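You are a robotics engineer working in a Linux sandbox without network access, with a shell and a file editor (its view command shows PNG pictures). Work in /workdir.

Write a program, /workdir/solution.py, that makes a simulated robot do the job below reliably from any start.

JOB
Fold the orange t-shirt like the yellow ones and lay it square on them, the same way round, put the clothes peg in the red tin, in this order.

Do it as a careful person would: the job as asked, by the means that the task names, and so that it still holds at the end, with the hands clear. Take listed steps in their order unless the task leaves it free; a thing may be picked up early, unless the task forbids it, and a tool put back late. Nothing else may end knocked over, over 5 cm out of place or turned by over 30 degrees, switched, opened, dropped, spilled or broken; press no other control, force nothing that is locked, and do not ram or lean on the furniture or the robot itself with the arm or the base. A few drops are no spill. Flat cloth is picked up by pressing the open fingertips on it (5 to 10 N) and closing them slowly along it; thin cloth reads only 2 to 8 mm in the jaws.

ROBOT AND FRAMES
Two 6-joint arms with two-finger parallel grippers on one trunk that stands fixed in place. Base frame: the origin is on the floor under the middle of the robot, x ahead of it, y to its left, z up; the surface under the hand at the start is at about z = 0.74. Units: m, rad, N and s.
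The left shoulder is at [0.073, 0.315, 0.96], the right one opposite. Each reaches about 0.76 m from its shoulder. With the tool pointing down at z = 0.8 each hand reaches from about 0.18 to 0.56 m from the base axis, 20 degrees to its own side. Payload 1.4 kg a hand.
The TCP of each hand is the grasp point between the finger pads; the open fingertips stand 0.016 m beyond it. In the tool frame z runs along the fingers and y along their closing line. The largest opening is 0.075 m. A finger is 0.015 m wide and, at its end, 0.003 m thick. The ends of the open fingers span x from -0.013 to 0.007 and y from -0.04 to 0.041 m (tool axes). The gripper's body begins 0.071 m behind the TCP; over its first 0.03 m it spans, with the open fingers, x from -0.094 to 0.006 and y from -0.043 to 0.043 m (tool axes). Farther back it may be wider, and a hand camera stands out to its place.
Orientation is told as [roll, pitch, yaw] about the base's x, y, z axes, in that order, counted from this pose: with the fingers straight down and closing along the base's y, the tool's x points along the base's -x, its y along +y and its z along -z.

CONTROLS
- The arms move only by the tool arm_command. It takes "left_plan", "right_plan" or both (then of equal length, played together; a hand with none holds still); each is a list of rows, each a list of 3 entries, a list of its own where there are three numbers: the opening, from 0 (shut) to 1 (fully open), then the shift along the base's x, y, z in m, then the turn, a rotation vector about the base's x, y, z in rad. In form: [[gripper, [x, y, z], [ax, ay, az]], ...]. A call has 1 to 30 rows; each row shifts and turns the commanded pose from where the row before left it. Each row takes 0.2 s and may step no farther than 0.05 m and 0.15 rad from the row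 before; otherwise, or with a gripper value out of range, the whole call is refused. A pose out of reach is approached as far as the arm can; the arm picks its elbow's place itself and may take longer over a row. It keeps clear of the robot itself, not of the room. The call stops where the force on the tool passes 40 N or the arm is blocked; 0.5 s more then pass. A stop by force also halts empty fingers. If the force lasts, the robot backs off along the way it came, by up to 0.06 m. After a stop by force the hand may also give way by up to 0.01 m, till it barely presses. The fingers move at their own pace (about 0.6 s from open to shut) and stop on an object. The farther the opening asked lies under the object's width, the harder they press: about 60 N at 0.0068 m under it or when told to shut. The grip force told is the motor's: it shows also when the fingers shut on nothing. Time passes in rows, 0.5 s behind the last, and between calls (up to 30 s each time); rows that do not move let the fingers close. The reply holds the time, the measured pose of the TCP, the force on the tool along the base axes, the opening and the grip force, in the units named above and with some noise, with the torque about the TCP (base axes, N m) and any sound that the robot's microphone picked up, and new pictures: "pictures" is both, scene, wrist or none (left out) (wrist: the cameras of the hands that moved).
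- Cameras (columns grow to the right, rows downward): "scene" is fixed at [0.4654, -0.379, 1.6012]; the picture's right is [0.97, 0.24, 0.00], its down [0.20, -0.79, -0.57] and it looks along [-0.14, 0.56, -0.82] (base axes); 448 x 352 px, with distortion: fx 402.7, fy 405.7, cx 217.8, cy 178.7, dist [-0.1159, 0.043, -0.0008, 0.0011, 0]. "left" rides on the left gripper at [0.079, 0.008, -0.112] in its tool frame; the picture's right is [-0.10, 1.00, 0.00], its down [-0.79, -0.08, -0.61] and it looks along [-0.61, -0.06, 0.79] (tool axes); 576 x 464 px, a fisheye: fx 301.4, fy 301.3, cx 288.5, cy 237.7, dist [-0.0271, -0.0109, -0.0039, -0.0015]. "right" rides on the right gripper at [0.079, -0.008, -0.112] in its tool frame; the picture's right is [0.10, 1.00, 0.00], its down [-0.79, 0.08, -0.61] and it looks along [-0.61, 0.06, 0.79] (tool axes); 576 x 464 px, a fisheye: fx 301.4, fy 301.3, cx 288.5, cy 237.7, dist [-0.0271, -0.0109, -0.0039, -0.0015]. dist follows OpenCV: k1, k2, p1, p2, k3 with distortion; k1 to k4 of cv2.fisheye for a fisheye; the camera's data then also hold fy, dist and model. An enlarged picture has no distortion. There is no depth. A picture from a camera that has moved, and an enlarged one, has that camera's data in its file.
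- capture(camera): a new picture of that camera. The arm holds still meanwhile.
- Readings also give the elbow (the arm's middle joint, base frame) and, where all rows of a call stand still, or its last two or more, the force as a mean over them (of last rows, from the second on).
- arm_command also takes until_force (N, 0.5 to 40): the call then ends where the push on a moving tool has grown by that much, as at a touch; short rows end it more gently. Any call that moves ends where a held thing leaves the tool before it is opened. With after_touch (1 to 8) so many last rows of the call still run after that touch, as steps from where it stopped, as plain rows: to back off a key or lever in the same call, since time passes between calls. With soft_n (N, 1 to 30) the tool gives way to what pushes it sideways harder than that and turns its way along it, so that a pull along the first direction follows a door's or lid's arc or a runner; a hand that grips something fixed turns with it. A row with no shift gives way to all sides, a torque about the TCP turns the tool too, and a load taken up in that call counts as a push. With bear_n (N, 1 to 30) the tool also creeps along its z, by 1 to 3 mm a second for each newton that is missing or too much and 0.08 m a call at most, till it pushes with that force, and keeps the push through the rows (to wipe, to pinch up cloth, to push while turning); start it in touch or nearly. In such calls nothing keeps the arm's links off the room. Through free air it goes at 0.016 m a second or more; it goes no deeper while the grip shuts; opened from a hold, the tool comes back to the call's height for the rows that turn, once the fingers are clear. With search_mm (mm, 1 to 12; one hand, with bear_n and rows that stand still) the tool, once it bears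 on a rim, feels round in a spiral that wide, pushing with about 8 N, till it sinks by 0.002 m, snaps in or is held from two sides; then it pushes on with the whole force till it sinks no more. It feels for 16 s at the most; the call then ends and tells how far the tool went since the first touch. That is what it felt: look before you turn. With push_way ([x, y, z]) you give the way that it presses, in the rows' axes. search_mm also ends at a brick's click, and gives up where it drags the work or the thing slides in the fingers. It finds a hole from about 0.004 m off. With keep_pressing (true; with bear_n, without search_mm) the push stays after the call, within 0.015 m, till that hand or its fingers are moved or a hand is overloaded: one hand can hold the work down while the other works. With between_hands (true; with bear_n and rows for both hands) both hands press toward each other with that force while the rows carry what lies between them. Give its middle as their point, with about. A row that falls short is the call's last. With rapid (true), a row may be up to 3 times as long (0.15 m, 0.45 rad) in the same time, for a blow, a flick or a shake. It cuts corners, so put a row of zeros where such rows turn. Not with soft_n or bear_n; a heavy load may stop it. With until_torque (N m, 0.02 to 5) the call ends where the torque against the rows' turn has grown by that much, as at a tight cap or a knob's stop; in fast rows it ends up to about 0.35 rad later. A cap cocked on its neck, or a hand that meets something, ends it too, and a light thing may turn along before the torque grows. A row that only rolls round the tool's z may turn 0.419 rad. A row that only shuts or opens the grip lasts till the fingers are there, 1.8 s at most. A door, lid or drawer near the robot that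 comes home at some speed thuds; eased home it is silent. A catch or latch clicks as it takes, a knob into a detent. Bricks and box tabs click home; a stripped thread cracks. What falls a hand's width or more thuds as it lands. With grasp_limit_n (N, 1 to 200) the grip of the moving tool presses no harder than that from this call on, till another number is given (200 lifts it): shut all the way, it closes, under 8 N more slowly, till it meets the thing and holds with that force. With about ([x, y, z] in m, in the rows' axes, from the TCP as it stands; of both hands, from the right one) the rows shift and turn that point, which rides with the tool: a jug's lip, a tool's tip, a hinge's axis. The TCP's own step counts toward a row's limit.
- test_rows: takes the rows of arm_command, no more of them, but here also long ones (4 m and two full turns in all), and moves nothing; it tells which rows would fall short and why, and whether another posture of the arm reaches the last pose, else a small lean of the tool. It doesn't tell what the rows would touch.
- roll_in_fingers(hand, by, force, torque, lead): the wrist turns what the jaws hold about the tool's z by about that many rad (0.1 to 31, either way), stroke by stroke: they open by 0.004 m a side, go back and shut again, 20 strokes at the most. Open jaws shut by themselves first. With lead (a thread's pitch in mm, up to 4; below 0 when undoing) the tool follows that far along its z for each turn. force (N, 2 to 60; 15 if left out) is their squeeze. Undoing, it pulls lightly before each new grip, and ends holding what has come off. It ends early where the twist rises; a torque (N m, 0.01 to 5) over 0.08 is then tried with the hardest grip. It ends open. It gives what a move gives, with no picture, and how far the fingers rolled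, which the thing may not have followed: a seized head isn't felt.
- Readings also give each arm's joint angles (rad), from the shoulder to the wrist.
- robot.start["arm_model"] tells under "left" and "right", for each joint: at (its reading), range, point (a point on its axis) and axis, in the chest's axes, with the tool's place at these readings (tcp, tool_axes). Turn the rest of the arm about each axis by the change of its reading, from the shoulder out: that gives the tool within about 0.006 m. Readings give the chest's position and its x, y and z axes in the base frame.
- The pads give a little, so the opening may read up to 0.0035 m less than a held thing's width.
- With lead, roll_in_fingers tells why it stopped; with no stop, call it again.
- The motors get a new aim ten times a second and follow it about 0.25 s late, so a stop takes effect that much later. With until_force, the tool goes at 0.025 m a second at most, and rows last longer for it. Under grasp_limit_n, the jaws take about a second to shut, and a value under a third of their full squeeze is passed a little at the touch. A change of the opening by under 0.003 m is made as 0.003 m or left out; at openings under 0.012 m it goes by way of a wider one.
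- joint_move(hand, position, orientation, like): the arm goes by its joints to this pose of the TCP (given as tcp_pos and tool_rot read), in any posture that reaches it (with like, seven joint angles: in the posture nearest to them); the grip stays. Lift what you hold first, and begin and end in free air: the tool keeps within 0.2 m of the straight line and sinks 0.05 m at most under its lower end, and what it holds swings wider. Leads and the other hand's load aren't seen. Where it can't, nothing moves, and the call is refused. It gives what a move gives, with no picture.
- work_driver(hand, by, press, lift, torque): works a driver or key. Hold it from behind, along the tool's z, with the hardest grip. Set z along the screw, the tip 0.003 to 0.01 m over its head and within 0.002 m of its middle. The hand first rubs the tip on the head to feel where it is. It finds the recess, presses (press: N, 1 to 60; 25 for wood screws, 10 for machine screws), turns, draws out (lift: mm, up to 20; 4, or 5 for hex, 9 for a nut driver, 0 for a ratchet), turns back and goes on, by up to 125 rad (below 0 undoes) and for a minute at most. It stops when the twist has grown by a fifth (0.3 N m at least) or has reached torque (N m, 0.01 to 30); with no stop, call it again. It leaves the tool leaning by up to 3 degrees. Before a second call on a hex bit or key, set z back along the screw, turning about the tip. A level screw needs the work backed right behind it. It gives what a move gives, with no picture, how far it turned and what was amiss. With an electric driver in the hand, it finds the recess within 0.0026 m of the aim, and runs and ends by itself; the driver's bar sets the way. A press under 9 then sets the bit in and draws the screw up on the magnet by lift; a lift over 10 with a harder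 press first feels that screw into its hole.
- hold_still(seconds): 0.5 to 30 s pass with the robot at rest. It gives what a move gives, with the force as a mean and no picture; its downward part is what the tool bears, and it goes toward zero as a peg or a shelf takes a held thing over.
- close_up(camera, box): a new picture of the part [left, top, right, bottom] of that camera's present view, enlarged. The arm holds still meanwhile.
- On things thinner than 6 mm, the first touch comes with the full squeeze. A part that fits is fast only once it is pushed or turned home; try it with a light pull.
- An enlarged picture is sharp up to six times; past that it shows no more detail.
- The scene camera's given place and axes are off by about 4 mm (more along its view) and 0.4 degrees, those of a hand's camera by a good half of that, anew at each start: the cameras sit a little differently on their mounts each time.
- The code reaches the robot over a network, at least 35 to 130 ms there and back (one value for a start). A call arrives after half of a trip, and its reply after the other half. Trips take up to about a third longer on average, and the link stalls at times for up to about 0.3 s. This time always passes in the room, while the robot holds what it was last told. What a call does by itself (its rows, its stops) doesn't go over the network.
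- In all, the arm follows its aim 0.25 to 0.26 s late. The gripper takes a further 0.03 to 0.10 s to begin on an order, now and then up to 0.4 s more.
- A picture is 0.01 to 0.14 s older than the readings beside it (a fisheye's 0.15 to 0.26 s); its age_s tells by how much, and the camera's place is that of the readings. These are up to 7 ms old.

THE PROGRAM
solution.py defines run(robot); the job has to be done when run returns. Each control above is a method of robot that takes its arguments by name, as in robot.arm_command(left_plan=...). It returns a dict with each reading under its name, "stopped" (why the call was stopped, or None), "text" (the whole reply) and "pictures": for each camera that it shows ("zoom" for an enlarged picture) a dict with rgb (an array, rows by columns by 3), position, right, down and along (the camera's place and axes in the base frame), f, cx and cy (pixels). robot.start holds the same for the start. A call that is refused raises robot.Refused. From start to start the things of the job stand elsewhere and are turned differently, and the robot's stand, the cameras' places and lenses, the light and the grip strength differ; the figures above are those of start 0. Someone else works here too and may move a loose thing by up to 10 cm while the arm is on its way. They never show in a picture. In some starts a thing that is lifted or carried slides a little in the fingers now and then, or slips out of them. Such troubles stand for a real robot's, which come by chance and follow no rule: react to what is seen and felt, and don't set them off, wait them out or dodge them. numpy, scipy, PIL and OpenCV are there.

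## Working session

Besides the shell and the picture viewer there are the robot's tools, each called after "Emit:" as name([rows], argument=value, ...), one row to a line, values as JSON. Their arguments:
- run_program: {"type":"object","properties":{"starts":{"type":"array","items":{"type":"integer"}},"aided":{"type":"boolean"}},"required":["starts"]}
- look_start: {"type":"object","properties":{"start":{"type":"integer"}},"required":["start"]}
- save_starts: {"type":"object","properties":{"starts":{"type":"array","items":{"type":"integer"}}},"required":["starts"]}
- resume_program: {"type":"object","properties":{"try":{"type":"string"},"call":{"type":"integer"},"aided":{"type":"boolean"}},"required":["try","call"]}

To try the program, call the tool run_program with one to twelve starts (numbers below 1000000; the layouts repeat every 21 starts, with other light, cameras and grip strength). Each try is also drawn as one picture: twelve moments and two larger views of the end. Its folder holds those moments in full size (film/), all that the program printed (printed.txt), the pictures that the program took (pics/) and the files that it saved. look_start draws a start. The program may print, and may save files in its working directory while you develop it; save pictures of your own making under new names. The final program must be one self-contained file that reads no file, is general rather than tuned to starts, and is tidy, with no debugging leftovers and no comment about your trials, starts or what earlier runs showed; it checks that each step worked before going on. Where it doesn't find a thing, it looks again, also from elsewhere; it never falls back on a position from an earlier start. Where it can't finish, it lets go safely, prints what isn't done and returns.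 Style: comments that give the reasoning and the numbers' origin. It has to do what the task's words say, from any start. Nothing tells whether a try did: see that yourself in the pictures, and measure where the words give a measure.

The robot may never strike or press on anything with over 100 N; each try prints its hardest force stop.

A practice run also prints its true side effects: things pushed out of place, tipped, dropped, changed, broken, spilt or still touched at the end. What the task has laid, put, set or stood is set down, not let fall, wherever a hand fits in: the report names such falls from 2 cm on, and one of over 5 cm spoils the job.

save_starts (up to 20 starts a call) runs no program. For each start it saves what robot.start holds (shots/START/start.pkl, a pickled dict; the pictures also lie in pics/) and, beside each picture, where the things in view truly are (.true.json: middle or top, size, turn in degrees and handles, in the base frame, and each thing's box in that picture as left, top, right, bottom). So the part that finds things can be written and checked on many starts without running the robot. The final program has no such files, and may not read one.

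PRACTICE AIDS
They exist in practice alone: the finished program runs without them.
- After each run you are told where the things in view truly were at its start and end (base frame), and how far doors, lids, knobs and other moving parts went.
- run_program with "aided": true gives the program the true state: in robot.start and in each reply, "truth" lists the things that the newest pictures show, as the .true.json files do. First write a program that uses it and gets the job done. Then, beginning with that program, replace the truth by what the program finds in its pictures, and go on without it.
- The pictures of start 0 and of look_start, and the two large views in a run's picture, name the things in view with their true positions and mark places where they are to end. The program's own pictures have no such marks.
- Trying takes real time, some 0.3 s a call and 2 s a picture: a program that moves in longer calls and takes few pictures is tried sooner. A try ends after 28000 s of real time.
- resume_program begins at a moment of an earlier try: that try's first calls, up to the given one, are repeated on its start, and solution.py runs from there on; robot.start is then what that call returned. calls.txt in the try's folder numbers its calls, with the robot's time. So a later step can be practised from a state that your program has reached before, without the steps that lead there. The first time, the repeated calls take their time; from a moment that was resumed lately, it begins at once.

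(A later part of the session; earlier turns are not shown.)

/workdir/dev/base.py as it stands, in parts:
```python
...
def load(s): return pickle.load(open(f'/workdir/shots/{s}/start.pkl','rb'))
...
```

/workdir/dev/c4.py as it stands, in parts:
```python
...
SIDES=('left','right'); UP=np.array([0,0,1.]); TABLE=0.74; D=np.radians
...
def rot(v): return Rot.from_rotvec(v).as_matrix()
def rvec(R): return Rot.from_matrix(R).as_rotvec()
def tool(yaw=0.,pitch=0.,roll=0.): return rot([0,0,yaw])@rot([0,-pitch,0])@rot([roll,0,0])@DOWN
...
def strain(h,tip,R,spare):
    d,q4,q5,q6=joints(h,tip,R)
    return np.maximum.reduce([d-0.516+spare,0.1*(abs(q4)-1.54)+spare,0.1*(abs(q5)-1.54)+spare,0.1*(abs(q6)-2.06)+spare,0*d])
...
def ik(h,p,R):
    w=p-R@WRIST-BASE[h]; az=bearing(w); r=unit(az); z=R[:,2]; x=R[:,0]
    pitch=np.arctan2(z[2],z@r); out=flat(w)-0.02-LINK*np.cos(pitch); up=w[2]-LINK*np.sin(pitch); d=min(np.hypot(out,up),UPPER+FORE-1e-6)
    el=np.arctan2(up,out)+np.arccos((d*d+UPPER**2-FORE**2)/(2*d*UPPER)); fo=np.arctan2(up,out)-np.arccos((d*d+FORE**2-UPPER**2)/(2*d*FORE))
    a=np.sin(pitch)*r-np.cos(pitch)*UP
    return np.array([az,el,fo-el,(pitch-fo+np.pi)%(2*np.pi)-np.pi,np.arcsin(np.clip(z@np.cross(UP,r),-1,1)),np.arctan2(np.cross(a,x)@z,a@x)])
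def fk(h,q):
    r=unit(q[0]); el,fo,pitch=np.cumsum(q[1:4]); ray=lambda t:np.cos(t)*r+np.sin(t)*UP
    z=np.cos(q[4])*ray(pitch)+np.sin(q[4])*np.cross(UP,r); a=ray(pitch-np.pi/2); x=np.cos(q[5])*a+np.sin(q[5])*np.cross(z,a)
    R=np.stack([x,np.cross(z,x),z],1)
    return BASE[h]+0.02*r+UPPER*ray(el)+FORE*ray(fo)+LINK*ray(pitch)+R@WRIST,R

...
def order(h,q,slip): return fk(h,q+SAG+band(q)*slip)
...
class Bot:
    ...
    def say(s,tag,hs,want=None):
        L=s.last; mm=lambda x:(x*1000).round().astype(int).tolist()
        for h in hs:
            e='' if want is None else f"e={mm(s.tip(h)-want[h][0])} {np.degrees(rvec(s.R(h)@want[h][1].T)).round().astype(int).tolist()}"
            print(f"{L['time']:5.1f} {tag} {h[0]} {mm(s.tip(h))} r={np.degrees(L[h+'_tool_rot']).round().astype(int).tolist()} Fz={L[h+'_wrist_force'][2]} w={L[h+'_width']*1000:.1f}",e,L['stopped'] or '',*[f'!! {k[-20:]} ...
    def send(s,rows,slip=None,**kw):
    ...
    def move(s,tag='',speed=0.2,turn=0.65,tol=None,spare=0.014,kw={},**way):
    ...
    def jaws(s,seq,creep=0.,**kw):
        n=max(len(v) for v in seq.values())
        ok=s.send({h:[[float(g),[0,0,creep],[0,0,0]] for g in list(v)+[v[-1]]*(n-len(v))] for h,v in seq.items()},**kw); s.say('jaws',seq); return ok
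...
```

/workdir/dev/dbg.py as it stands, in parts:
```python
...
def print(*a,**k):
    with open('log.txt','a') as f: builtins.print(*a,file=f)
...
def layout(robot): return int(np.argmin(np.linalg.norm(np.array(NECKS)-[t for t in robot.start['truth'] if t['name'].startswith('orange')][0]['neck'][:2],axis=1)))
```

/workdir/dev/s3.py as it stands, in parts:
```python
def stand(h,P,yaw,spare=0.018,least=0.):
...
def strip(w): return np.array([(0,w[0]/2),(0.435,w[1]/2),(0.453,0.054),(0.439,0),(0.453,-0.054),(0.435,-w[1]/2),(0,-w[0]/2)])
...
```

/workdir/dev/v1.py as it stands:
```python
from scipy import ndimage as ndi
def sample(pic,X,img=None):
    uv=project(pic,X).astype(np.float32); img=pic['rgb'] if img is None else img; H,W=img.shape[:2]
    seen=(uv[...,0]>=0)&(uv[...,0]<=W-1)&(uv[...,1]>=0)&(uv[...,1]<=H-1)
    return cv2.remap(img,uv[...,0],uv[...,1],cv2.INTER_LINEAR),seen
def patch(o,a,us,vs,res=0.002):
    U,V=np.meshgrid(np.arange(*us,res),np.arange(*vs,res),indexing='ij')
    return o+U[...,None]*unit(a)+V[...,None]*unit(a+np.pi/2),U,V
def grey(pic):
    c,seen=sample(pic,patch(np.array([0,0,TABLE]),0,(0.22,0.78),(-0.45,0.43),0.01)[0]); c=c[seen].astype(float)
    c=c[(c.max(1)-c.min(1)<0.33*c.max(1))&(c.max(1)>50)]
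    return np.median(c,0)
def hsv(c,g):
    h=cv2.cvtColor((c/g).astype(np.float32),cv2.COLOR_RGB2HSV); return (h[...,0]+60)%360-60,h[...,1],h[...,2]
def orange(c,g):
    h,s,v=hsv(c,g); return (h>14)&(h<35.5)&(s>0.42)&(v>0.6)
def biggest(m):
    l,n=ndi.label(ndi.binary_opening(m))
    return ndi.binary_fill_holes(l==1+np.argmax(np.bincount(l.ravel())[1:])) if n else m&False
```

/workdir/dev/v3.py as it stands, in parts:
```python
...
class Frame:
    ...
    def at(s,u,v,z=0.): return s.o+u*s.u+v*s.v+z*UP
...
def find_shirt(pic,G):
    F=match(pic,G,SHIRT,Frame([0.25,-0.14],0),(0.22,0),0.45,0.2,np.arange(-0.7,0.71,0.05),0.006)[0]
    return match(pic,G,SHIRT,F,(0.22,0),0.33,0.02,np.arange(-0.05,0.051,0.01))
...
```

View /workdir/dev/o1.png

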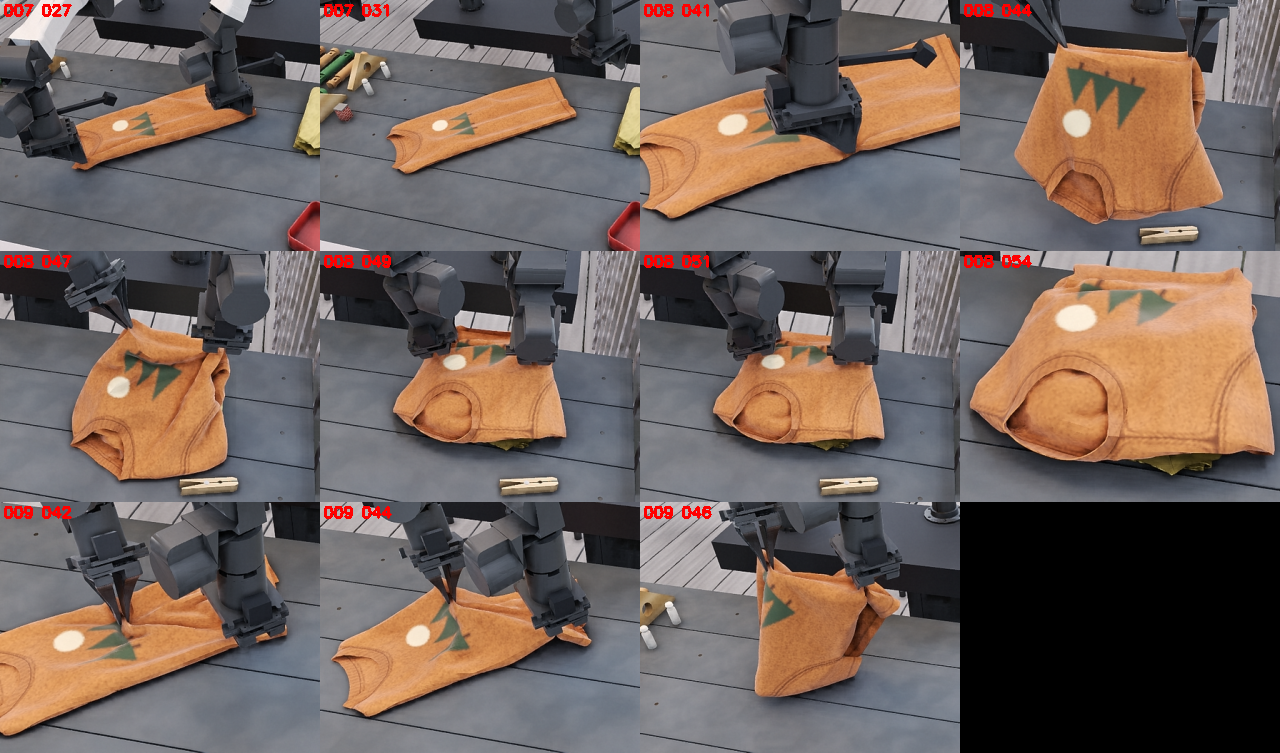

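```bash
cd /workdir/dev; ls ../runs/015_start4 ../runs/016_start4; cat e11.py | head -30; head -c 900 ../runs/015_start4/calls.txt; echo; head -c 600 ../runs/015_start4/log.txt; cat mock.py mk1.py
```

```text
../runs/015_start4:
calls.txt
film
film.png
log.txt
pics
printed.txt
rec.pkl
solution.py

../runs/016_start4:
calls.txt
film
film.png
log.txt
pics
printed.txt
solution.py
import pickle
def run(robot):
    b=Bot(robot); rng=np.random.default_rng(layout(robot)); rec=[]
    for h,sg in zip(SIDES,(1,-1)):
        P=np.array([0.35,0.27*sg,0.97]); b.last=robot.joint_move(hand=h,position=P.tolist(),orientation=[0,0,0]); b.aim[h]=(P,tool(0))
    print(b.last['text'][:200])
    for i in range(56):
        qs={}
        for h,sg in zip(SIDES,(1,-1)):
            q0=ik(h,*b.aim[h])
            while True:
                if i%4==0:
                    tip=np.array([rng.uniform(0.27,0.72),sg*rng.uniform(0.13,0.3),rng.uniform(0.86,1.08)]); R=lean(h,tip,tool(rng.uniform(-1.2,1.2),rng.uniform(-0.1,0.6),rng.uniform(-0.3,0.3)),0.025)[0]
                    q=ik(h,tip-R@TIP,R)
                else: q=q0+rng.normal(size=6)*[0.05,0.09,0.09,0.1,0.12,0.12]
                ok=True
                for k in np.linspace(0,1,6)[1:]:
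                    p,R=fk(h,q0+(q-q0)*k); ok&=strain(h,p+R@TIP,R,0.012)<=0 and p[2]>0.86 and p[0]>0.25 and 0.12<p[1]*sg<0.33
                if ok: break
            qs[h]=(q0,q)
        for n in range(3,30):
            rows={}
            for h,(q0,q) in qs.items():
                ps=[fk(h,q0+(q-q0)*k) for k in np.linspace(0,1,n+1)]; ps[0]=b.aim[h]
                rows[h]=[[1.,(c[0]-a[0]).tolist(),rvec(c[1]@a[1].T).tolist()] for a,c in zip(ps,ps[1:])]
            if all(np.linalg.norm(r[1])<0.045 and np.linalg.norm(r[2])<0.145 for v in rows.values() for r in v): break
        ok=b.send(rows)
        for h in SIDES: rec.append((h,ok,qs[h][0],qs[h][1],ik(h,b.pos(h),b.R(h)),b.last[h+'_joint angles']))
        if not ok: b.say('bad',SIDES)
    pickle.dump(rec,open('rec.pkl','wb'))
1 1.4 s joint_move
2 2.6 s joint_move
3 5.6 s arm_command
4 6.8 s arm_command
5 8.2 s arm_command
6 9.5 s arm_command
7 11.6 s arm_command
8 12.7 s arm_command
9 13.9 s arm_command
10 15.2 s arm_command
11 17.6 s arm_command
12 18.8 s arm_command
13 20.2 s arm_command
14 21.3 s arm_command
15 24.5 s arm_command
16 26.0 s arm_command
17 27.3 s arm_command
18 28.5 s arm_command
19 30.9 s arm_command
20 32.4 s arm_command
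21 33.5 s arm_command
22 34.7 s arm_command
23 38.5 s arm_command
24 39.9 s arm_command
25 41.2 s arm_command
26 42.4 s arm_command
27 44.4 s arm_command
28 45.6 s arm_command
29 46.9 s arm_command
30 48.1 s arm_command
31 49.5 s arm_command
32 50.7 s arm_command
33 51.9 s arm_command
34 53.0 s arm_command
35 56.3 s arm_command
36 57.5 s arm_command
37 58.7 s arm_command
38 59.9 s arm_command
39 62.4 s arm_command
40 63.5 s arm_command
41 64.7 s arm_command
42 66.3 s arm_c
time: 2.6
left_tcp_pos: [0.3407, 0.2685, 0.9719]
left_tool_rot: [-0.014, 0.021, -0.019]
left_wrist_force: [-2.8, 0.0, -0.3]
left_ft_torque: [-0.06, 0.07, -0.06]
left_width: 0.075
left_finger_force: 0.
"mock.py START: runs solution.py on a kinematic stand-in, to catch errors and tight clearances"
import sys,os,copy,builtins
from base import load,truth
import f2,cmodel,c4
from c4 import *
class Refused(Exception): pass
class Mock:
    Refused=Refused
    def __init__(s,n):
        s.start=load(n); s.start['truth']=truth(n); s.L={k:v for k,v in s.start.items() if 'joints allow' not in k}; s.L['stopped']=None; s.L['text']=''; s.n=0; s.pics=0
        s.aim={h:(np.array(s.L[h+'_tcp_pos']),Rot.from_euler('xyz',s.L[h+'_tool_rot']).as_matrix()@DOWN) for h in SIDES}; s.q={h:ik(h,*s.aim[h]) for h in SIDES}
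    def reply(s):
        for h in SIDES:
            p,R=fk(h,s.q[h]); s.L[h+'_tcp_pos']=p.tolist(); s.L[h+'_tool_rot']=Rot.from_matrix(R@DOWN).as_euler('xyz').tolist()
        s.n+=1; return dict(s.L)
    def arm_command(s,left_plan=None,right_plan=None,**kw):
        pl={h:r for h,r in zip(SIDES,(left_plan,right_plan)) if r}; N={len(r) for r in pl.values()}; assert len(N)==1 and 1<=max(N)<=30; worst={}
        for i in range(max(N)):
            for h,r in pl.items():
                g,d,t=r[i]; assert 0<=g<=1 and np.linalg.norm(d)<=0.05*(3 if kw.get('rapid') else 1) and np.linalg.norm(t)<=0.15*(3 if kw.get('rapid') else 1),r[i]
                s.aim[h]=(s.aim[h][0]+d,rot(t)@s.aim[h][1]); qa=ik(h,*s.aim[h])-SAG; s.q[h]=np.clip(s.q[h],qa-band(s.q[h]),qa+band(s.q[h])); s.L[h+'_width']=max(0.003,g*0.075)
                s.L[h+'_wrist_force']=[0,0,kw.get('bear_n',0)]
            cf={}
            for h in SIDES: p,R=fk(h,s.q[h]); cf[h]=[np.array(a)[None] for a in f2.conf(h,p+R@TIP,R)]
            for k,v in cmodel.dists(f2.CP,cf,np.zeros(1))[0].items(): worst[k]=min(worst.get(k,9),v[0])
        if 'bear_n' in kw:
            for h in pl:
                p,R=fk(h,s.q[h]); low=(p+R@TIP)[2]-abs(R[2,1])*s.L[h+'_width']/2; p[2]-=np.clip(low-0.746,-0.02,0.03); s.q[h]=ik(h,p,R); s.aim[h]=fk(h,s.q[h]+SAG+band(s.q[h])*np.sign(ik(h,p-0.02*UP,R)-s.q[h]))
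        s.L['time']+=0.2*max(N)+0.6
        if min(worst.values())<0.02: builtins.print('      TIGHT',{k:int(v*1000) for k,v in worst.items() if v<0.02},[np.round(fk(h,s.q[h])[0],2).tolist() for h in SIDES])
        return s.reply()
    def joint_move(s,hand,position,orientation,like=None):
        s.aim[hand]=(np.array(position),Rot.from_euler('xyz',orientation).as_matrix()@DOWN); s.q[hand]=ik(hand,*s.aim[hand]); return s.reply()
    def capture(s,camera): s.pics+=1; return s.reply()
    def close_up(s,camera,box): s.pics+=1; r=s.reply(); r['pictures']={'zoom':s.start['pictures'][camera]}; return r
    def hold_still(s,seconds): return s.reply()
src=open('../solution.py').read().replace("with open('log.txt','a') as f: builtins.print(*a,file=f)","builtins.print(*a)"); g={}; exec(src,g)
if len(sys.argv)>2: exec(open(sys.argv[2]).read(),g)
os.makedirs('/tmp/mock',exist_ok=True); os.chdir('/tmp/mock')
for n in sys.argv[1].split(','):
    m=Mock(int(n)); builtins.print('== start',n); g['run'](m); builtins.print('time',round(m.L['time']),'calls',m.n,'pics',m.pics)
_b=border
def border(m,seen,A,B,span,sign): return np.poly1d([0,0.]) if span[0]<0 or A[0,0]<-0.1 else np.poly1d([0,-0.09]) if sign<0 else np.poly1d([0,0.167 if span[1]<0.3 else 0.09])
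def match(pic,G,shape,F,*a,_m=match,**k): return _m(pic,G,shape,F,*a,**k) if a[0][0]==0.22 else (F,0,0)
def outline(pic,G,F,r=0,z=0): return F,np.array([0.225,0.185])
def cloth(pic,G,F,us,vs,z):
    X,U,V=patch(F.at(0,0,z),F.a,us,vs); return (U<0.27)&(abs(V)<0.09),U<9,U,V
```

```bash
cd /workdir/dev; cat > p1.py <<'E'
KP=np.array([80,80,80,10,10,10.])
def jac(h,q,at=0*TIP):
    p,R=fk(h,q); J=[]
    for i in range(6):
        p2,R2=fk(h,q+1e-5*np.eye(6)[i]); J.append(np.r_[p2+R2@at-p-R@at,rvec(R2@R.T)]/1e-5)
    return np.array(J).T
def press(b,tg,n,grips=None):
    "tg: hand -> (tip,R) of the contact"
    rows={}; slip={}
    for h,(P,R) in tg.items():
        q=ik(h,P-R@TIP,R); tau=jac(h,q,TIP).T@[0,0,-n,0,0,0]; s1=np.clip(b.slip[h]+(q-b.q(h))/0.006,-1,1)
        slip[h]=np.clip(s1+tau/KP/0.01,-1,1); aim=b.aim[h]; rows[h]=[]
        for k in (0,0,0.25,0.5,0.75,1):
            p,R2=order(h,q+k*tau/KP,s1+k*(slip[h]-s1)); f=0.5 if not rows[h] else 1
            d,t=f*(p-aim[0]),f*rvec(R2@aim[1].T); rows[h].append([b.grip[h],d.tolist(),t.tolist()]); aim=(aim[0]+d,rot(t)@aim[1])
    b.send(rows); b.slip.update(slip); b.say('press',tg,tg)
E
cat > e14.py <<'E'
import pickle
def run(robot):
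    b=Bot(robot); lay=layout(robot); rec=[]; G=grey(b.cam); F=find_shirt(b.cam,G)[0]; k0=[1,4,6,8,11,13,17,19].index(lay)
    def note(tag,hs):
        for h in hs: rec.append((tag,h,ik(h,*b.aim[h]),b.q(h),np.r_[b.last[h+'_wrist_force'],b.last[h+'_ft_torque']],b.slip[h].copy()))
    b.grip={h:0.5 for h in SIDES}
    b.move('clear',speed=0.24,left=[(np.array([0.3,0.25,0.95]),tool(0)),(F.at(0.1,0.1,0.08),tool(0))],right=[(np.array([0.38,-0.2,0.93]),tool(0,0.3)),(np.array([0.52,-0.28,0.87]),tool(0,0.6))])
    for i in range(5):
        Pl=F.at([0.08,0.12,0.1,0.07,0.14][i],[0.11,0.06,0.1,0.05,0.11][i]); Pr=F.at([0.37,0.33,0.36,0.3,0.34][i],[0.05,-0.05,-0.1,-0.12,0][i])
        Rl=[tool(0,0),tool(D(-100),D(35)),tool(-0.5,0.3),tool(0,-0.2),tool(D(-90),D(20))][i]; Rr=stand('right',Pr,[0.3,1.3,0.2,0.,0.8][i],least=[0.6,0.6,0.3,0,0.3][i])
        tg={'left':(Pl,stand('left',Pl,0) if strain('left',Pl,Rl,0.015)>0 else Rl),'right':(Pr,Rr)}
        op=[0.4,0.5,0.3,0.4][(i+k0)%4]; step=[0.04,0.08,0.16][(i+k0//2)%3]; n=[5,8][k0%2]; print('VAR',i,op,step,n)
        b.grip={h:op for h in SIDES}
        b.move('above',**{h:[(P+0.04*UP,R)]*2+[(P+0.018*UP,R)] for h,(P,R) in tg.items()}); note('air',SIDES)
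        press(b,{h:(P+0.003*UP,R) for h,(P,R) in tg.items()},n); note('press',SIDES)
        b.jaws({h:list(np.arange(op-step,0.15,-step))+[0,0,0] for h in SIDES},creep=-0.0001); note('shut',SIDES)
        b.move('up',speed=0.1,**{h:(P+0.025*UP,R) for h,(P,R) in tg.items()}); note('air',SIDES)
        b.move('down',speed=0.1,**{h:(P+0.012*UP,R) for h,(P,R) in tg.items()}); note('air',SIDES)
        b.jaws({h:[0.5] for h in SIDES})
        b.move('off',**{h:(P+0.05*UP,R) for h,(P,R) in tg.items()}); note('air',SIDES)
    pickle.dump(rec,open('rec.pkl','wb'))
E
./mk.sh c4.py dbg.py v1.py v3.py s3.py p1.py e14.py; python3 mock.py 1,4,6,8,11,13,17,19 mk1.py | grep -E "TIGHT|start|time|unre|Error" | head -40
```

```text
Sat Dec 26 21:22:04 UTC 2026
== start 1
time 60 calls 36 pics 0
== start 4
      TIGHT {'arms': 17} [[0.31, -0.01, 0.74], [0.56, -0.05, 0.7]]
      TIGHT {'arms': 17} [[0.31, -0.01, 0.74], [0.56, -0.05, 0.7]]
      TIGHT {'arms': 17} [[0.31, -0.02, 0.78], [0.6, -0.03, 0.78]]
time 61 calls 36 pics 0
== start 6
      TIGHT {'left': 14} [[0.28, -0.07, 0.74], [0.54, -0.13, 0.73]]
      TIGHT {'left': 14} [[0.28, -0.07, 0.74], [0.54, -0.13, 0.73]]
      TIGHT {'left': 14} [[0.28, -0.07, 0.78], [0.57, -0.12, 0.77]]
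      TIGHT {'left': 16} [[0.3, -0.08, 0.77], [0.57, -0.27, 0.77]]
      TIGHT {'left': 12} [[0.29, -0.07, 0.74], [0.55, -0.27, 0.74]]
      TIGHT {'left': 11} [[0.29, -0.07, 0.74], [0.55, -0.27, 0.73]]
      TIGHT {'left': 11} [[0.3, -0.08, 0.78], [0.57, -0.27, 0.78]]
      TIGHT {'left': 17} [[0.3, -0.08, 0.77], [0.57, -0.27, 0.76]]
      TIGHT {'left': 17} [[0.3, -0.08, 0.77], [0.57, -0.27, 0.76]]
      TIGHT {'left': 16} [[0.3, -0.08, 0.8], [0.57, -0.27, 0.8]]
      TIGHT {'left': 7} [[0.27, -0.12, 0.74], [0.51, -0.29, 0.74]]
      TIGHT {'left': 7} [[0.27, -0.12, 0.74], [0.51, -0.29, 0.74]]
      TIGHT {'left': 7} [[0.28, -0.13, 0.78], [0.52, -0.29, 0.78]]
time 57 calls 36 pics 0
== start 8
      TIGHT {'left': 15} [[0.29, -0.03, 0.73], [0.55, -0.24, 0.72]]
      TIGHT {'left': 15} [[0.29, -0.03, 0.73], [0.55, -0.24, 0.72]]
      TIGHT {'left': 15} [[0.31, -0.05, 0.78], [0.58, -0.24, 0.78]]
time 59 calls 36 pics 0
== start 11
      TIGHT {'arms': -13} [[0.31, -0.13, 0.77], [0.59, -0.07, 0.77]]
      TIGHT {'arms': -5} [[0.31, -0.12, 0.74], [0.57, -0.08, 0.72]]
      TIGHT {'arms': 0} [[0.31, -0.12, 0.74], [0.57, -0.08, 0.72]]
      TIGHT {'arms': -9} [[0.31, -0.13, 0.78], [0.59, -0.07, 0.77]]
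      TIGHT {'arms': -9} [[0.31, -0.13, 0.77], [0.6, -0.06, 0.76]]
      TIGHT {'arms': -5} [[0.31, -0.13, 0.77], [0.6, -0.06, 0.76]]
      TIGHT {'arms': -14} [[0.31, -0.13, 0.8], [0.59, -0.07, 0.8]]
      TIGHT {'arms': -12} [[0.38, -0.15, 0.77], [0.61, -0.18, 0.77]]
      TIGHT {'left': 6, 'arms': -2} [[0.32, -0.19, 0.77], [0.6, -0.25, 0.77]]
      TIGHT {'left': 4, 'arms': 1} [[0.31, -0.17, 0.73], [0.59, -0.25, 0.73]]
      TIGHT {'left': 4, 'arms': 7} [[0.31, -0.17, 0.73], [0.59, -0.25, 0.73]]
      TIGHT {'left': -1, 'arms': -1} [[0.32, -0.19, 0.78], [0.6, -0.25, 0.78]]
```

```bash
cd /workdir/dev; sed -i 's/k0=\[1,4,6,8,11,13,17,19\]/k0=[0,4,16,19,20,14,1,18]/' e14.py; sed -i 's/\[0.11,0.06,0.1,0.05,0.11\]/[0.12,0.11,0.1,0.1,0.12]/; s/\[0.05,-0.05,-0.1,-0.12,0\]/[0.,-0.08,-0.1,-0.12,-0.04]/' e14.py; ./mk.sh c4.py dbg.py v1.py v3.py s3.py p1.py e14.py; python3 mock.py 0,4,16,19,20,14,1,18 mk1.py | grep -E "TIGHT|start|unre|Error" | grep -v ": 1[0-9]}" | head -20
```

```text
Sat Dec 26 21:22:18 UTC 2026
== start 0
== start 4
== start 16
      TIGHT {'left': 5} [[0.27, -0.0, 0.75], [0.55, -0.07, 0.72]]
      TIGHT {'left': 4} [[0.27, -0.0, 0.75], [0.55, -0.07, 0.72]]
      TIGHT {'left': 4} [[0.27, -0.01, 0.78], [0.57, -0.06, 0.78]]
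      TIGHT {'left': 8} [[0.29, -0.02, 0.77], [0.59, -0.16, 0.77]]
      TIGHT {'left': 3} [[0.28, -0.01, 0.74], [0.57, -0.16, 0.73]]
      TIGHT {'left': 3} [[0.28, -0.01, 0.74], [0.57, -0.16, 0.73]]
      TIGHT {'left': 2} [[0.29, -0.02, 0.78], [0.59, -0.16, 0.78]]
      TIGHT {'left': 9} [[0.29, -0.02, 0.77], [0.59, -0.16, 0.76]]
      TIGHT {'left': 8} [[0.29, -0.02, 0.8], [0.59, -0.16, 0.8]]
== start 19
      TIGHT {'arms': 7} [[0.32, -0.08, 0.77], [0.63, -0.07, 0.77]]
== start 20
      TIGHT {'left': -3} [[0.25, 0.03, 0.75], [0.53, -0.05, 0.72]]
      TIGHT {'left': -3} [[0.25, 0.03, 0.75], [0.53, -0.05, 0.72]]
      TIGHT {'left': -3} [[0.25, 0.02, 0.78], [0.55, -0.04, 0.78]]
      TIGHT {'left': -8} [[0.27, 0.01, 0.77], [0.57, -0.13, 0.77]]
      TIGHT {'left': -14} [[0.27, 0.02, 0.75], [0.55, -0.14, 0.73]]
```

Emit:
run_program(starts=[0,4,16,19,20,14,1,18], aided=true)

```text
start 0: the program ran to its end; ended at 85 s after 36 calls; force stops 0; side effects: none; picture: runs/018_start0/film.png
truly, at the start (base frame, m): orange t-shirt middle [0.459, -0.08, 0.742], its own corners (two of the hem, then the upper outer ends) [[0.212, 0.061, 0.742], [0.246, -0.27, 0.742], [0.599, -0.319, 0.743], [0.547, 0.182, 0.743]], the middle of its top edge [0.661, -0.06, 0.742], 100% lying open; clothes peg middle [0.518, 0.334, 0.747], turned -96.0 degrees; peg tin top [0.615, 0.255, 0.744], turned -107.0 degrees; folded yellow t-shirt middle [0.304, 0.364, 0.771], turned -80.0 degrees; folded yellow t-shirt middle [0.318, 0.364, 0.75], turned -83.0 degrees
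truly, at the end (base frame, m): orange t-shirt middle [0.467, -0.073, 0.744], its own corners (two of the hem, then the upper outer ends) [[0.256, 0.088, 0.742], [0.261, -0.229, 0.751], [0.6, -0.303, 0.742], [0.534, 0.167, 0.749]], the middle of its top edge [0.657, -0.062, 0.742], 91% lying open; clothes peg middle [0.518, 0.334, 0.747], turned -96.0 degrees; peg tin top [0.615, 0.255, 0.744], turned -107.0 degrees; folded yellow t-shirt middle [0.318, 0.364, 0.75], turned -83.0 degrees; folded yellow t-shirt middle [0.304, 0.364, 0.771], turned -80.0 degrees; red tin middle [0.615, 0.255, 0.76], turned -107.0 degrees; plain gable middle [0.425, -0.535, 0.777], turned 0.0 degrees

start 4: the program ran to its end; ended at 78 s after 36 calls; force stops 0; side effects: none; picture: runs/018_start4/film.png
truly, at the start (base frame, m): orange t-shirt middle [0.492, -0.098, 0.742], its own corners (two of the hem, then the upper outer ends) [[0.234, 0.025, 0.742], [0.294, -0.303, 0.742], [0.65, -0.326, 0.743], [0.56, 0.171, 0.743]], the middle of its top edge [0.692, -0.062, 0.742], 100% lying open; clothes peg middle [0.515, 0.396, 0.747], turned -73.0 degrees; peg tin top [0.668, 0.339, 0.744], turned -112.0 degrees; folded yellow t-shirt middle [0.336, 0.309, 0.771], turned -88.0 degrees; folded yellow t-shirt middle [0.347, 0.302, 0.75], turned -90.0 degrees
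truly, at the end (base frame, m): orange t-shirt middle [0.487, -0.088, 0.745], its own corners (two of the hem, then the upper outer ends) [[0.267, 0.049, 0.752], [0.294, -0.264, 0.747], [0.633, -0.288, 0.742], [0.537, 0.15, 0.741]], the middle of its top edge [0.671, -0.065, 0.761], 87% lying open; clothes peg middle [0.515, 0.396, 0.747], turned -73.0 degrees; peg tin top [0.668, 0.339, 0.744], turned -112.0 degrees; folded yellow t-shirt middle [0.347, 0.302, 0.75], turned -90.0 degrees; folded yellow t-shirt middle [0.336, 0.309, 0.771], turned -88.0 degrees; chimney middle [0.47, -0.475, 0.759], turned -90.0 degrees; porch post middle [0.37, -0.475, 0.764], turned -90.0 degrees; plain gable middle [0.475, -0.535, 0.777], turned 0.0 degrees; red tin middle [0.668, 0.339, 0.76], turned -112.0 degrees

start 16: the program ran to its end; ended at 72 s after 36 calls; force stops 0; side effects: none; picture: runs/018_start16/film.png
truly, at the start (base frame, m): orange t-shirt middle [0.456, -0.087, 0.742], its own corners (two of the hem, then the upper outer ends) [[0.193, 0.024, 0.742], [0.268, -0.301, 0.742], [0.624, -0.307, 0.743], [0.511, 0.185, 0.743]], the middle of its top edge [0.654, -0.041, 0.742], 100% lying open; clothes peg middle [0.477, 0.303, 0.747], turned -110.0 degrees; peg tin top [0.59, 0.252, 0.744], turned -64.0 degrees; folded yellow t-shirt middle [0.28, 0.427, 0.771], turned -88.0 degrees; folded yellow t-shirt middle [0.291, 0.42, 0.75], turned -91.0 degrees
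truly, at the end (base frame, m): orange t-shirt middle [0.451, -0.084, 0.744], its own corners (two of the hem, then the upper outer ends) [[0.205, 0.028, 0.742], [0.272, -0.267, 0.746], [0.606, -0.289, 0.742], [0.484, 0.161, 0.747]], the middle of its top edge [0.639, -0.048, 0.749], 89% lying open; clothes peg middle [0.477, 0.303, 0.747], turned -110.0 degrees; peg tin top [0.59, 0.252, 0.744], turned -64.0 degrees; red tin middle [0.59, 0.252, 0.76], turned -64.0 degrees; folded yellow t-shirt middle [0.291, 0.42, 0.75], turned -91.0 degrees; folded yellow t-shirt middle [0.28, 0.427, 0.771], turned -88.0 degrees

start 19: the program ran to its end; ended at 92 s after 42 calls; force stops 0; side effects: none; picture: runs/018_start19/film.png
truly, at the start (base frame, m): orange t-shirt middle [0.517, -0.125, 0.742], its own corners (two of the hem, then the upper outer ends) [[0.237, -0.068, 0.742], [0.373, -0.372, 0.742], [0.724, -0.309, 0.743], [0.518, 0.151, 0.742]], the middle of its top edge [0.702, -0.043, 0.742], 100% lying open; clothes peg middle [0.558, 0.218, 0.747], turned 61.0 degrees; peg tin top [0.669, 0.301, 0.744], turned -98.0 degrees; folded yellow t-shirt middle [0.336, 0.322, 0.771], turned -94.0 degrees; folded yellow t-shirt middle [0.345, 0.309, 0.75], turned -97.0 degrees
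truly, at the end (base frame, m): orange t-shirt middle [0.515, -0.114, 0.744], its own corners (two of the hem, then the upper outer ends) [[0.258, -0.038, 0.742], [0.374, -0.333, 0.742], [0.72, -0.276, 0.741], [0.5, 0.127, 0.742]], the middle of its top edge [0.682, -0.039, 0.763], 89% lying open; clothes peg middle [0.558, 0.218, 0.747], turned 61.0 degrees; peg tin top [0.669, 0.301, 0.744], turned -98.0 degrees; folded yellow t-shirt middle [0.345, 0.309, 0.75], turned -97.0 degrees; folded yellow t-shirt middle [0.336, 0.322, 0.771], turned -94.0 degrees; red tin middle [0.669, 0.301, 0.76], turned -98.0 degrees; chimney middle [0.47, -0.525, 0.759], turned -90.0 degrees

start 20: the program ran to its end; ended at 89 s after 42 calls; force stops 0; side effects: none; picture: runs/018_start20/film.png
truly, at the start (base frame, m): orange t-shirt middle [0.44, -0.065, 0.742], its own corners (two of the hem, then the upper outer ends) [[0.18, 0.052, 0.742], [0.246, -0.274, 0.742], [0.603, -0.289, 0.743], [0.502, 0.205, 0.743]], the middle of its top edge [0.639, -0.024, 0.742], 100% lying open; clothes peg middle [0.495, 0.338, 0.747], turned -110.0 degrees; peg tin top [0.62, 0.365, 0.744], turned -119.0 degrees; folded yellow t-shirt middle [0.29, 0.401, 0.771], turned -78.0 degrees; folded yellow t-shirt middle [0.304, 0.402, 0.75], turned -81.0 degrees
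truly, at the end (base frame, m): orange t-shirt middle [0.447, -0.101, 0.745], its own corners (two of the hem, then the upper outer ends) [[0.229, 0.065, 0.742], [0.247, -0.257, 0.743], [0.609, -0.301, 0.741], [0.52, 0.104, 0.744]], the middle of its top edge [0.593, -0.093, 0.747], 83% lying open; clothes peg middle [0.495, 0.338, 0.747], turned -110.0 degrees; peg tin top [0.62, 0.365, 0.744], turned -119.0 degrees; folded yellow t-shirt middle [0.304, 0.402, 0.75], turned -81.0 degrees; folded yellow t-shirt middle [0.29, 0.401, 0.771], turned -78.0 degrees; red tin middle [0.62, 0.365, 0.76], turned -119.0 degrees

start 14: the program ran to its end; ended at 73 s after 42 calls; force stops 0; side effects: none; picture: runs/018_start14/film.png
truly, at the start (base frame, m): orange t-shirt middle [0.44, -0.134, 0.742], its own corners (two of the hem, then the upper outer ends) [[0.183, -0.01, 0.742], [0.241, -0.338, 0.742], [0.597, -0.362, 0.743], [0.509, 0.134, 0.743]], the middle of its top edge [0.64, -0.099, 0.742], 100% lying open; clothes peg middle [0.482, 0.249, 0.747], turned -134.0 degrees; peg tin top [0.688, 0.339, 0.744], turned -56.0 degrees; folded yellow t-shirt middle [0.278, 0.315, 0.771], turned -79.0 degrees; folded yellow t-shirt middle [0.292, 0.315, 0.75], turned -81.0 degrees; porch post middle [0.32, -0.475, 0.764], turned -90.0 degrees; porch post middle [0.24, -0.475, 0.764], turned -90.0 degrees; chimney middle [0.42, -0.475, 0.759], turned -90.0 degrees
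truly, at the end (base frame, m): orange t-shirt middle [0.453, -0.134, 0.744], its own corners (two of the hem, then the upper outer ends) [[0.218, -0.007, 0.745], [0.267, -0.323, 0.753], [0.601, -0.341, 0.745], [0.512, 0.113, 0.742]], the middle of its top edge [0.642, -0.109, 0.753], 92% lying open; clothes peg middle [0.482, 0.249, 0.747], turned -134.0 degrees; peg tin top [0.688, 0.339, 0.744], turned -56.0 degrees; chimney middle [0.42, -0.475, 0.759], turned -90.0 degrees; folded yellow t-shirt middle [0.292, 0.315, 0.75], turned -81.0 degrees; folded yellow t-shirt middle [0.278, 0.315, 0.771], turned -79.0 degrees; porch post middle [0.32, -0.475, 0.764], turned -90.0 degrees; plain gable middle [0.425, -0.535, 0.777], turned 0.0 degrees; porch post middle [0.24, -0.475, 0.764], turned -90.0 degrees; long green log middle [0.425, -0.595, 0.75], turned 0.0 degrees

start 1: the program ran to its end; ended at 82 s after 36 calls; force stops 0; side effects: none; picture: runs/018_start1/film.png
truly, at the start (base frame, m): orange t-shirt middle [0.497, -0.113, 0.742], its own corners (two of the hem, then the upper outer ends) [[0.288, 0.081, 0.742], [0.247, -0.249, 0.742], [0.579, -0.377, 0.743], [0.642, 0.123, 0.743]], the middle of its top edge [0.698, -0.138, 0.742], 100% lying open; clothes peg middle [0.537, 0.368, 0.747], turned -89.0 degrees; peg tin top [0.653, 0.319, 0.744], turned -67.0 degrees; folded yellow t-shirt middle [0.341, 0.342, 0.771], turned -106.0 degrees; folded yellow t-shirt middle [0.348, 0.332, 0.75], turned -109.0 degrees
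truly, at the end (base frame, m): orange t-shirt middle [0.501, -0.104, 0.744], its own corners (two of the hem, then the upper outer ends) [[0.313, 0.073, 0.742], [0.256, -0.205, 0.753], [0.574, -0.342, 0.741], [0.633, 0.113, 0.742]], the middle of its top edge [0.693, -0.146, 0.742], 91% lying open; clothes peg middle [0.537, 0.368, 0.747], turned -89.0 degrees; peg tin top [0.653, 0.319, 0.744], turned -67.0 degrees; folded yellow t-shirt middle [0.348, 0.332, 0.75], turned -109.0 degrees; folded yellow t-shirt middle [0.341, 0.342, 0.771], turned -106.0 degrees; red tin middle [0.653, 0.319, 0.76], turned -67.0 degrees; chimney middle [0.47, -0.525, 0.759], turned -90.0 degrees; porch post middle [0.37, -0.525, 0.764], turned -90.0 degrees; plain gable middle [0.475, -0.585, 0.777], turned 0.0 degrees

start 18: the program ran to its end; ended at 92 s after 40 calls; force stops 1, the hardest at 40 N; side effects: none; picture: runs/018_start18/film.png
truly, at the start (base frame, m): orange t-shirt middle [0.416, -0.087, 0.742], its own corners (two of the hem, then the upper outer ends) [[0.196, 0.093, 0.742], [0.175, -0.239, 0.742], [0.515, -0.346, 0.743], [0.546, 0.157, 0.743]], the middle of its top edge [0.619, -0.1, 0.742], 100% lying open; clothes peg middle [0.522, 0.289, 0.747], turned -50.0 degrees; peg tin top [0.672, 0.353, 0.744], turned -88.0 degrees; folded yellow t-shirt middle [0.293, 0.322, 0.771], turned -84.0 degrees; folded yellow t-shirt middle [0.307, 0.319, 0.75], turned -86.0 degrees
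truly, at the end (base frame, m): orange t-shirt middle [0.422, -0.081, 0.743], its own corners (two of the hem, then the upper outer ends) [[0.223, 0.092, 0.742], [0.198, -0.232, 0.742], [0.539, -0.314, 0.742], [0.528, 0.154, 0.742]], the middle of its top edge [0.606, -0.086, 0.742], 93% lying open; clothes peg middle [0.522, 0.289, 0.747], turned -50.0 degrees; peg tin top [0.672, 0.353, 0.744], turned -88.0 degrees; folded yellow t-shirt middle [0.307, 0.319, 0.75], turned -86.0 degrees; folded yellow t-shirt middle [0.293, 0.322, 0.771], turned -84.0 degrees; chimney middle [0.42, -0.475, 0.759], turned -90.0 degrees; porch post middle [0.32, -0.475, 0.764], turned -90.0 degrees; plain gable middle [0.425, -0.535, 0.777], turned 0.0 degrees
```

```bash
cd /workdir/dev; cat > an20.py <<'E'
import pickle,glob,re
from c4 import *
exec(open('p1.py').read())
X=[]
for f in glob.glob('../runs/018_*/rec.pkl'):
    for tag,h,qa,q,W,sl in pickle.load(open(f,'rb')): X.append((tag,qa-q,jac(h,q).T@W,q,W))
dq=np.array([x[1] for x in X]); tau=np.array([x[2] for x in X]); tags=np.array([x[0] for x in X])
for j in range(6):
    w=np.ones(len(dq))
    for _ in range(8): c=np.polyfit(dq[:,j],tau[:,j],1,w=w); e=tau[:,j]-np.polyval(c,dq[:,j]); w=1/np.sqrt(1+(e/np.median(abs(e))/2)**2)
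    print(j,c.round(2),np.median(abs(e)).round(3),'air |tau|',np.percentile(abs(tau[tags=='air',j]),[50,90]).round(2),'press',np.percentile(tau[tags=='press',j],[10,50,90]).round(2))
for f in sorted(glob.glob('../runs/018_*/log.txt')):
    out=[];L=open(f).read().split('VAR')[1:]
    for blk in L:
        s=blk.split('\n')[0].strip()
        for h in 'lr':
            p=re.search(rf'([\d.]+) press {h} .*Fz=(\S+) .*e=(\[.*?\]) (\[.*?\])',blk); j=re.search(rf'([\d.]+) jaws {h} .*Fz=(\S+) w=(\S+)(.*)',blk); u=re.search(rf'up\+? {h} .*w=(\S+)',blk)
            s+=f" | F{p[2]}>{j[2]} e{p[3].replace(' ','')} w={u[1]}{'S' if 'stopped' in j[4] else ''}"
        print(f[12:-8],s,f't={float(j[1])-float(p[1]):.1f}')
E
python3 an20.py
```

```text
0 [-27.6    0.03] 0.171 air |tau| [0.17 0.42] press [-0.52 -0.02  0.49]
1 [-49.     0.72] 0.848 air |tau| [0.53 1.07] press [2.48 4.58 6.82]
2 [-47.93   0.54] 0.532 air |tau| [0.36 1.01] press [0.42 2.36 3.91]
3 [-5.13 -0.03] 0.224 air |tau| [0.15 0.65] press [-0.88  0.07  1.04]
4 [-6.38 -0.01] 0.109 air |tau| [0.08 0.18] press [-0.69 -0.05  0.41]
5 [-2.11  0.01] 0.034 air |tau| [0.04 0.09] press [-0.11 -0.    0.1 ]
start0 0 0.4 0.04 5 | F10.3>10.8 e[-2,6,1] w=4.0 | F10.0>12.6 e[6,6,12] w=0.6 t=8.3
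start0 1 0.5 0.08 5 | F8.8>11.0 e[2,-2,5] w=2.2 | F7.9>10.6 e[0,0,6] w=1.5 t=7.4
start0 2 0.3 0.16 5 | F9.8>10.5 e[-1,-2,4] w=1.9 | F8.9>10.2 e[0,1,5] w=2.2 t=6.0
start0 3 0.4 0.04 5 | F8.6>11.6 e[-1,1,2] w=3.1 | F6.0>9.7 e[2,0,0] w=3.4 t=7.4
start0 4 0.4 0.08 5 | F9.2>10.4 e[0,0,4] w=3.4 | F8.4>10.6 e[0,0,5] w=1.5 t=7.0
start1 0 0.3 0.04 5 | F8.0>9.9 e[1,4,1] w=2.2 | F8.5>9.5 e[6,3,9] w=0.0 t=2.8
start1 1 0.4 0.08 5 | F8.5>10.3 e[2,0,4] w=4.0 | F8.4>9.5 e[0,-2,6] w=3.1 t=7.4
start1 2 0.4 0.16 5 | F9.8>9.1 e[-2,1,2] w=3.1 | F9.7>9.6 e[-2,-2,4] w=3.1 t=1.5
start1 3 0.5 0.04 5 | F9.4>10.8 e[-1,2,3] w=3.6 | F10.3>9.7 e[1,0,0] w=4.1 t=7.7
start1 4 0.3 0.08 5 | F8.0>10.1 e[0,3,2] w=2.5 | F8.5>10.4 e[-1,1,4] w=0.0 t=10.9
start14 0 0.5 0.16 8 | F1.2>1.3 e[7,0,9] w=0.0 | F3.9>2.6 e[9,6,11] w=3.6 t=6.8
start14 1 0.3 0.04 8 | F13.1>12.9 e[-1,2,0] w=0.0 | F12.1>12.7 e[0,-2,4] w=1.7 t=2.4
start14 2 0.4 0.08 8 | F0.7>1.1 e[0,5,30] w=0.0 | F0.9>0.7 e[1,1,11] w=2.4 t=7.2
start14 3 0.4 0.16 8 | F11.7>12.6 e[0,0,3] w=1.7 | F11.7>12.7 e[1,1,-1] w=2.9 t=1.6
start14 4 0.5 0.04 8 | F11.3>4.4 e[-2,4,2] w=4.3S | F10.7>5.0 e[0,0,3] w=3.1S t=3.9
start16 0 0.3 0.08 5 | F10.0>11.2 e[5,1,2] w=0.8 | F8.2>8.7 e[3,2,2] w=0.0 t=2.0
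start16 1 0.4 0.16 5 | F10.5>11.4 e[1,-2,5] w=1.8 | F9.6>11.2 e[3,-2,3] w=2.4 t=2.2
start16 2 0.4 0.04 5 | F8.6>11.9 e[0,1,4] w=3.4 | F7.9>8.9 e[0,-1,1] w=3.6 t=7.4
start16 3 0.5 0.08 5 | F11.5>12.6 e[-2,0,3] w=3.6 | F8.3>11.3 e[-5,-1,1] w=4.1 t=7.0
start16 4 0.3 0.16 5 | F10.0>11.2 e[-2,0,4] w=1.8 | F9.4>10.6 e[-2,0,2] w=1.5 t=3.0
start18 0 0.4 0.04 8 | F13.4>14.5 e[1,2,2] w=2.9 | F12.1>14.4 e[4,2,7] w=1.8 t=8.3
start18 1 0.4 0.08 8 | F14.2>15.6 e[0,2,3] w=3.0 | F14.2>15.1 e[1,-2,5] w=2.9 t=7.4
start18 2 0.5 0.16 8 | F21.9>21.4 e[-2,-4,16] w=0.0 | F7.1>7.5 e[-1,1,4] w=2.7 t=2.2
start18 3 0.3 0.04 8 | F15.9>17.1 e[-6,5,5] w=1.9 | F11.3>13.6 e[0,0,-1] w=1.9 t=7.0
start18 4 0.4 0.08 8 | F12.3>14.0 e[-1,2,2] w=4.6 | F11.4>13.7 e[-1,0,2] w=2.1 t=7.6
start19 0 0.4 0.08 8 | F12.8>5.3 e[1,-2,3] w=3.3S | F15.5>2.6 e[8,5,7] w=2.6S t=7.7
start19 1 0.4 0.16 8 | F13.1>13.9 e[-3,-1,7] w=2.0 | F15.3>15.2 e[5,1,7] w=1.7 t=2.2
start19 2 0.5 0.04 8 | F13.8>14.7 e[-3,1,5] w=5.0 | F11.1>13.8 e[0,0,7] w=3.0 t=7.9
start19 3 0.3 0.08 8 | F12.6>13.6 e[-1,-1,3] w=1.7 | F12.0>13.3 e[2,-1,4] w=2.0 t=2.6
start19 4 0.4 0.16 8 | F12.6>14.7 e[-2,2,5] w=1.7 | F14.5>12.9 e[3,1,7] w=3.3 t=11.0
start20 0 0.4 0.16 5 | F2.2>1.2 e[3,3,5] w=0.0 | F6.9>6.2 e[9,6,19] w=0.0 t=1.5
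start20 1 0.5 0.04 5 | F10.6>5.1 e[2,-2,4] w=2.9S | F18.6>5.5 e[3,-2,9] w=3.5S t=9.2
start20 2 0.3 0.08 5 | F0.4>1.2 e[-3,3,30] w=0.0 | F-0.1>-0.4 e[8,2,14] w=2.9 t=2.0
start20 3 0.4 0.16 5 | F10.0>11.8 e[0,0,3] w=2.9 | F9.8>8.8 e[-5,4,1] w=1.9 t=3.0
start20 4 0.4 0.04 5 | F10.3>11.0 e[-1,-1,3] w=4.2 | F12.8>11.0 e[0,2,9] w=3.5 t=13.5
start4 0 0.5 0.04 8 | F14.3>12.8 e[2,0,1] w=4.5 | F11.5>10.1 e[3,-1,1] w=4.5 t=7.8
start4 1 0.3 0.08 8 | F16.5>16.6 e[1,1,7] w=0.0 | F9.9>13.1 e[0,0,2] w=1.5 t=2.5
start4 2 0.4 0.16 8 | F12.8>13.3 e[0,1,3] w=3.0 | F12.5>11.6 e[-2,-1,1] w=2.7 t=2.1
start4 3 0.4 0.04 8 | F12.6>15.0 e[0,1,2] w=3.0 | F11.2>13.4 e[-1,1,0] w=3.7 t=8.1
start4 4 0.5 0.08 8 | F11.6>14.2 e[-2,3,3] w=3.7 | F12.5>12.5 e[-1,-1,1] w=2.5 t=7.5
```

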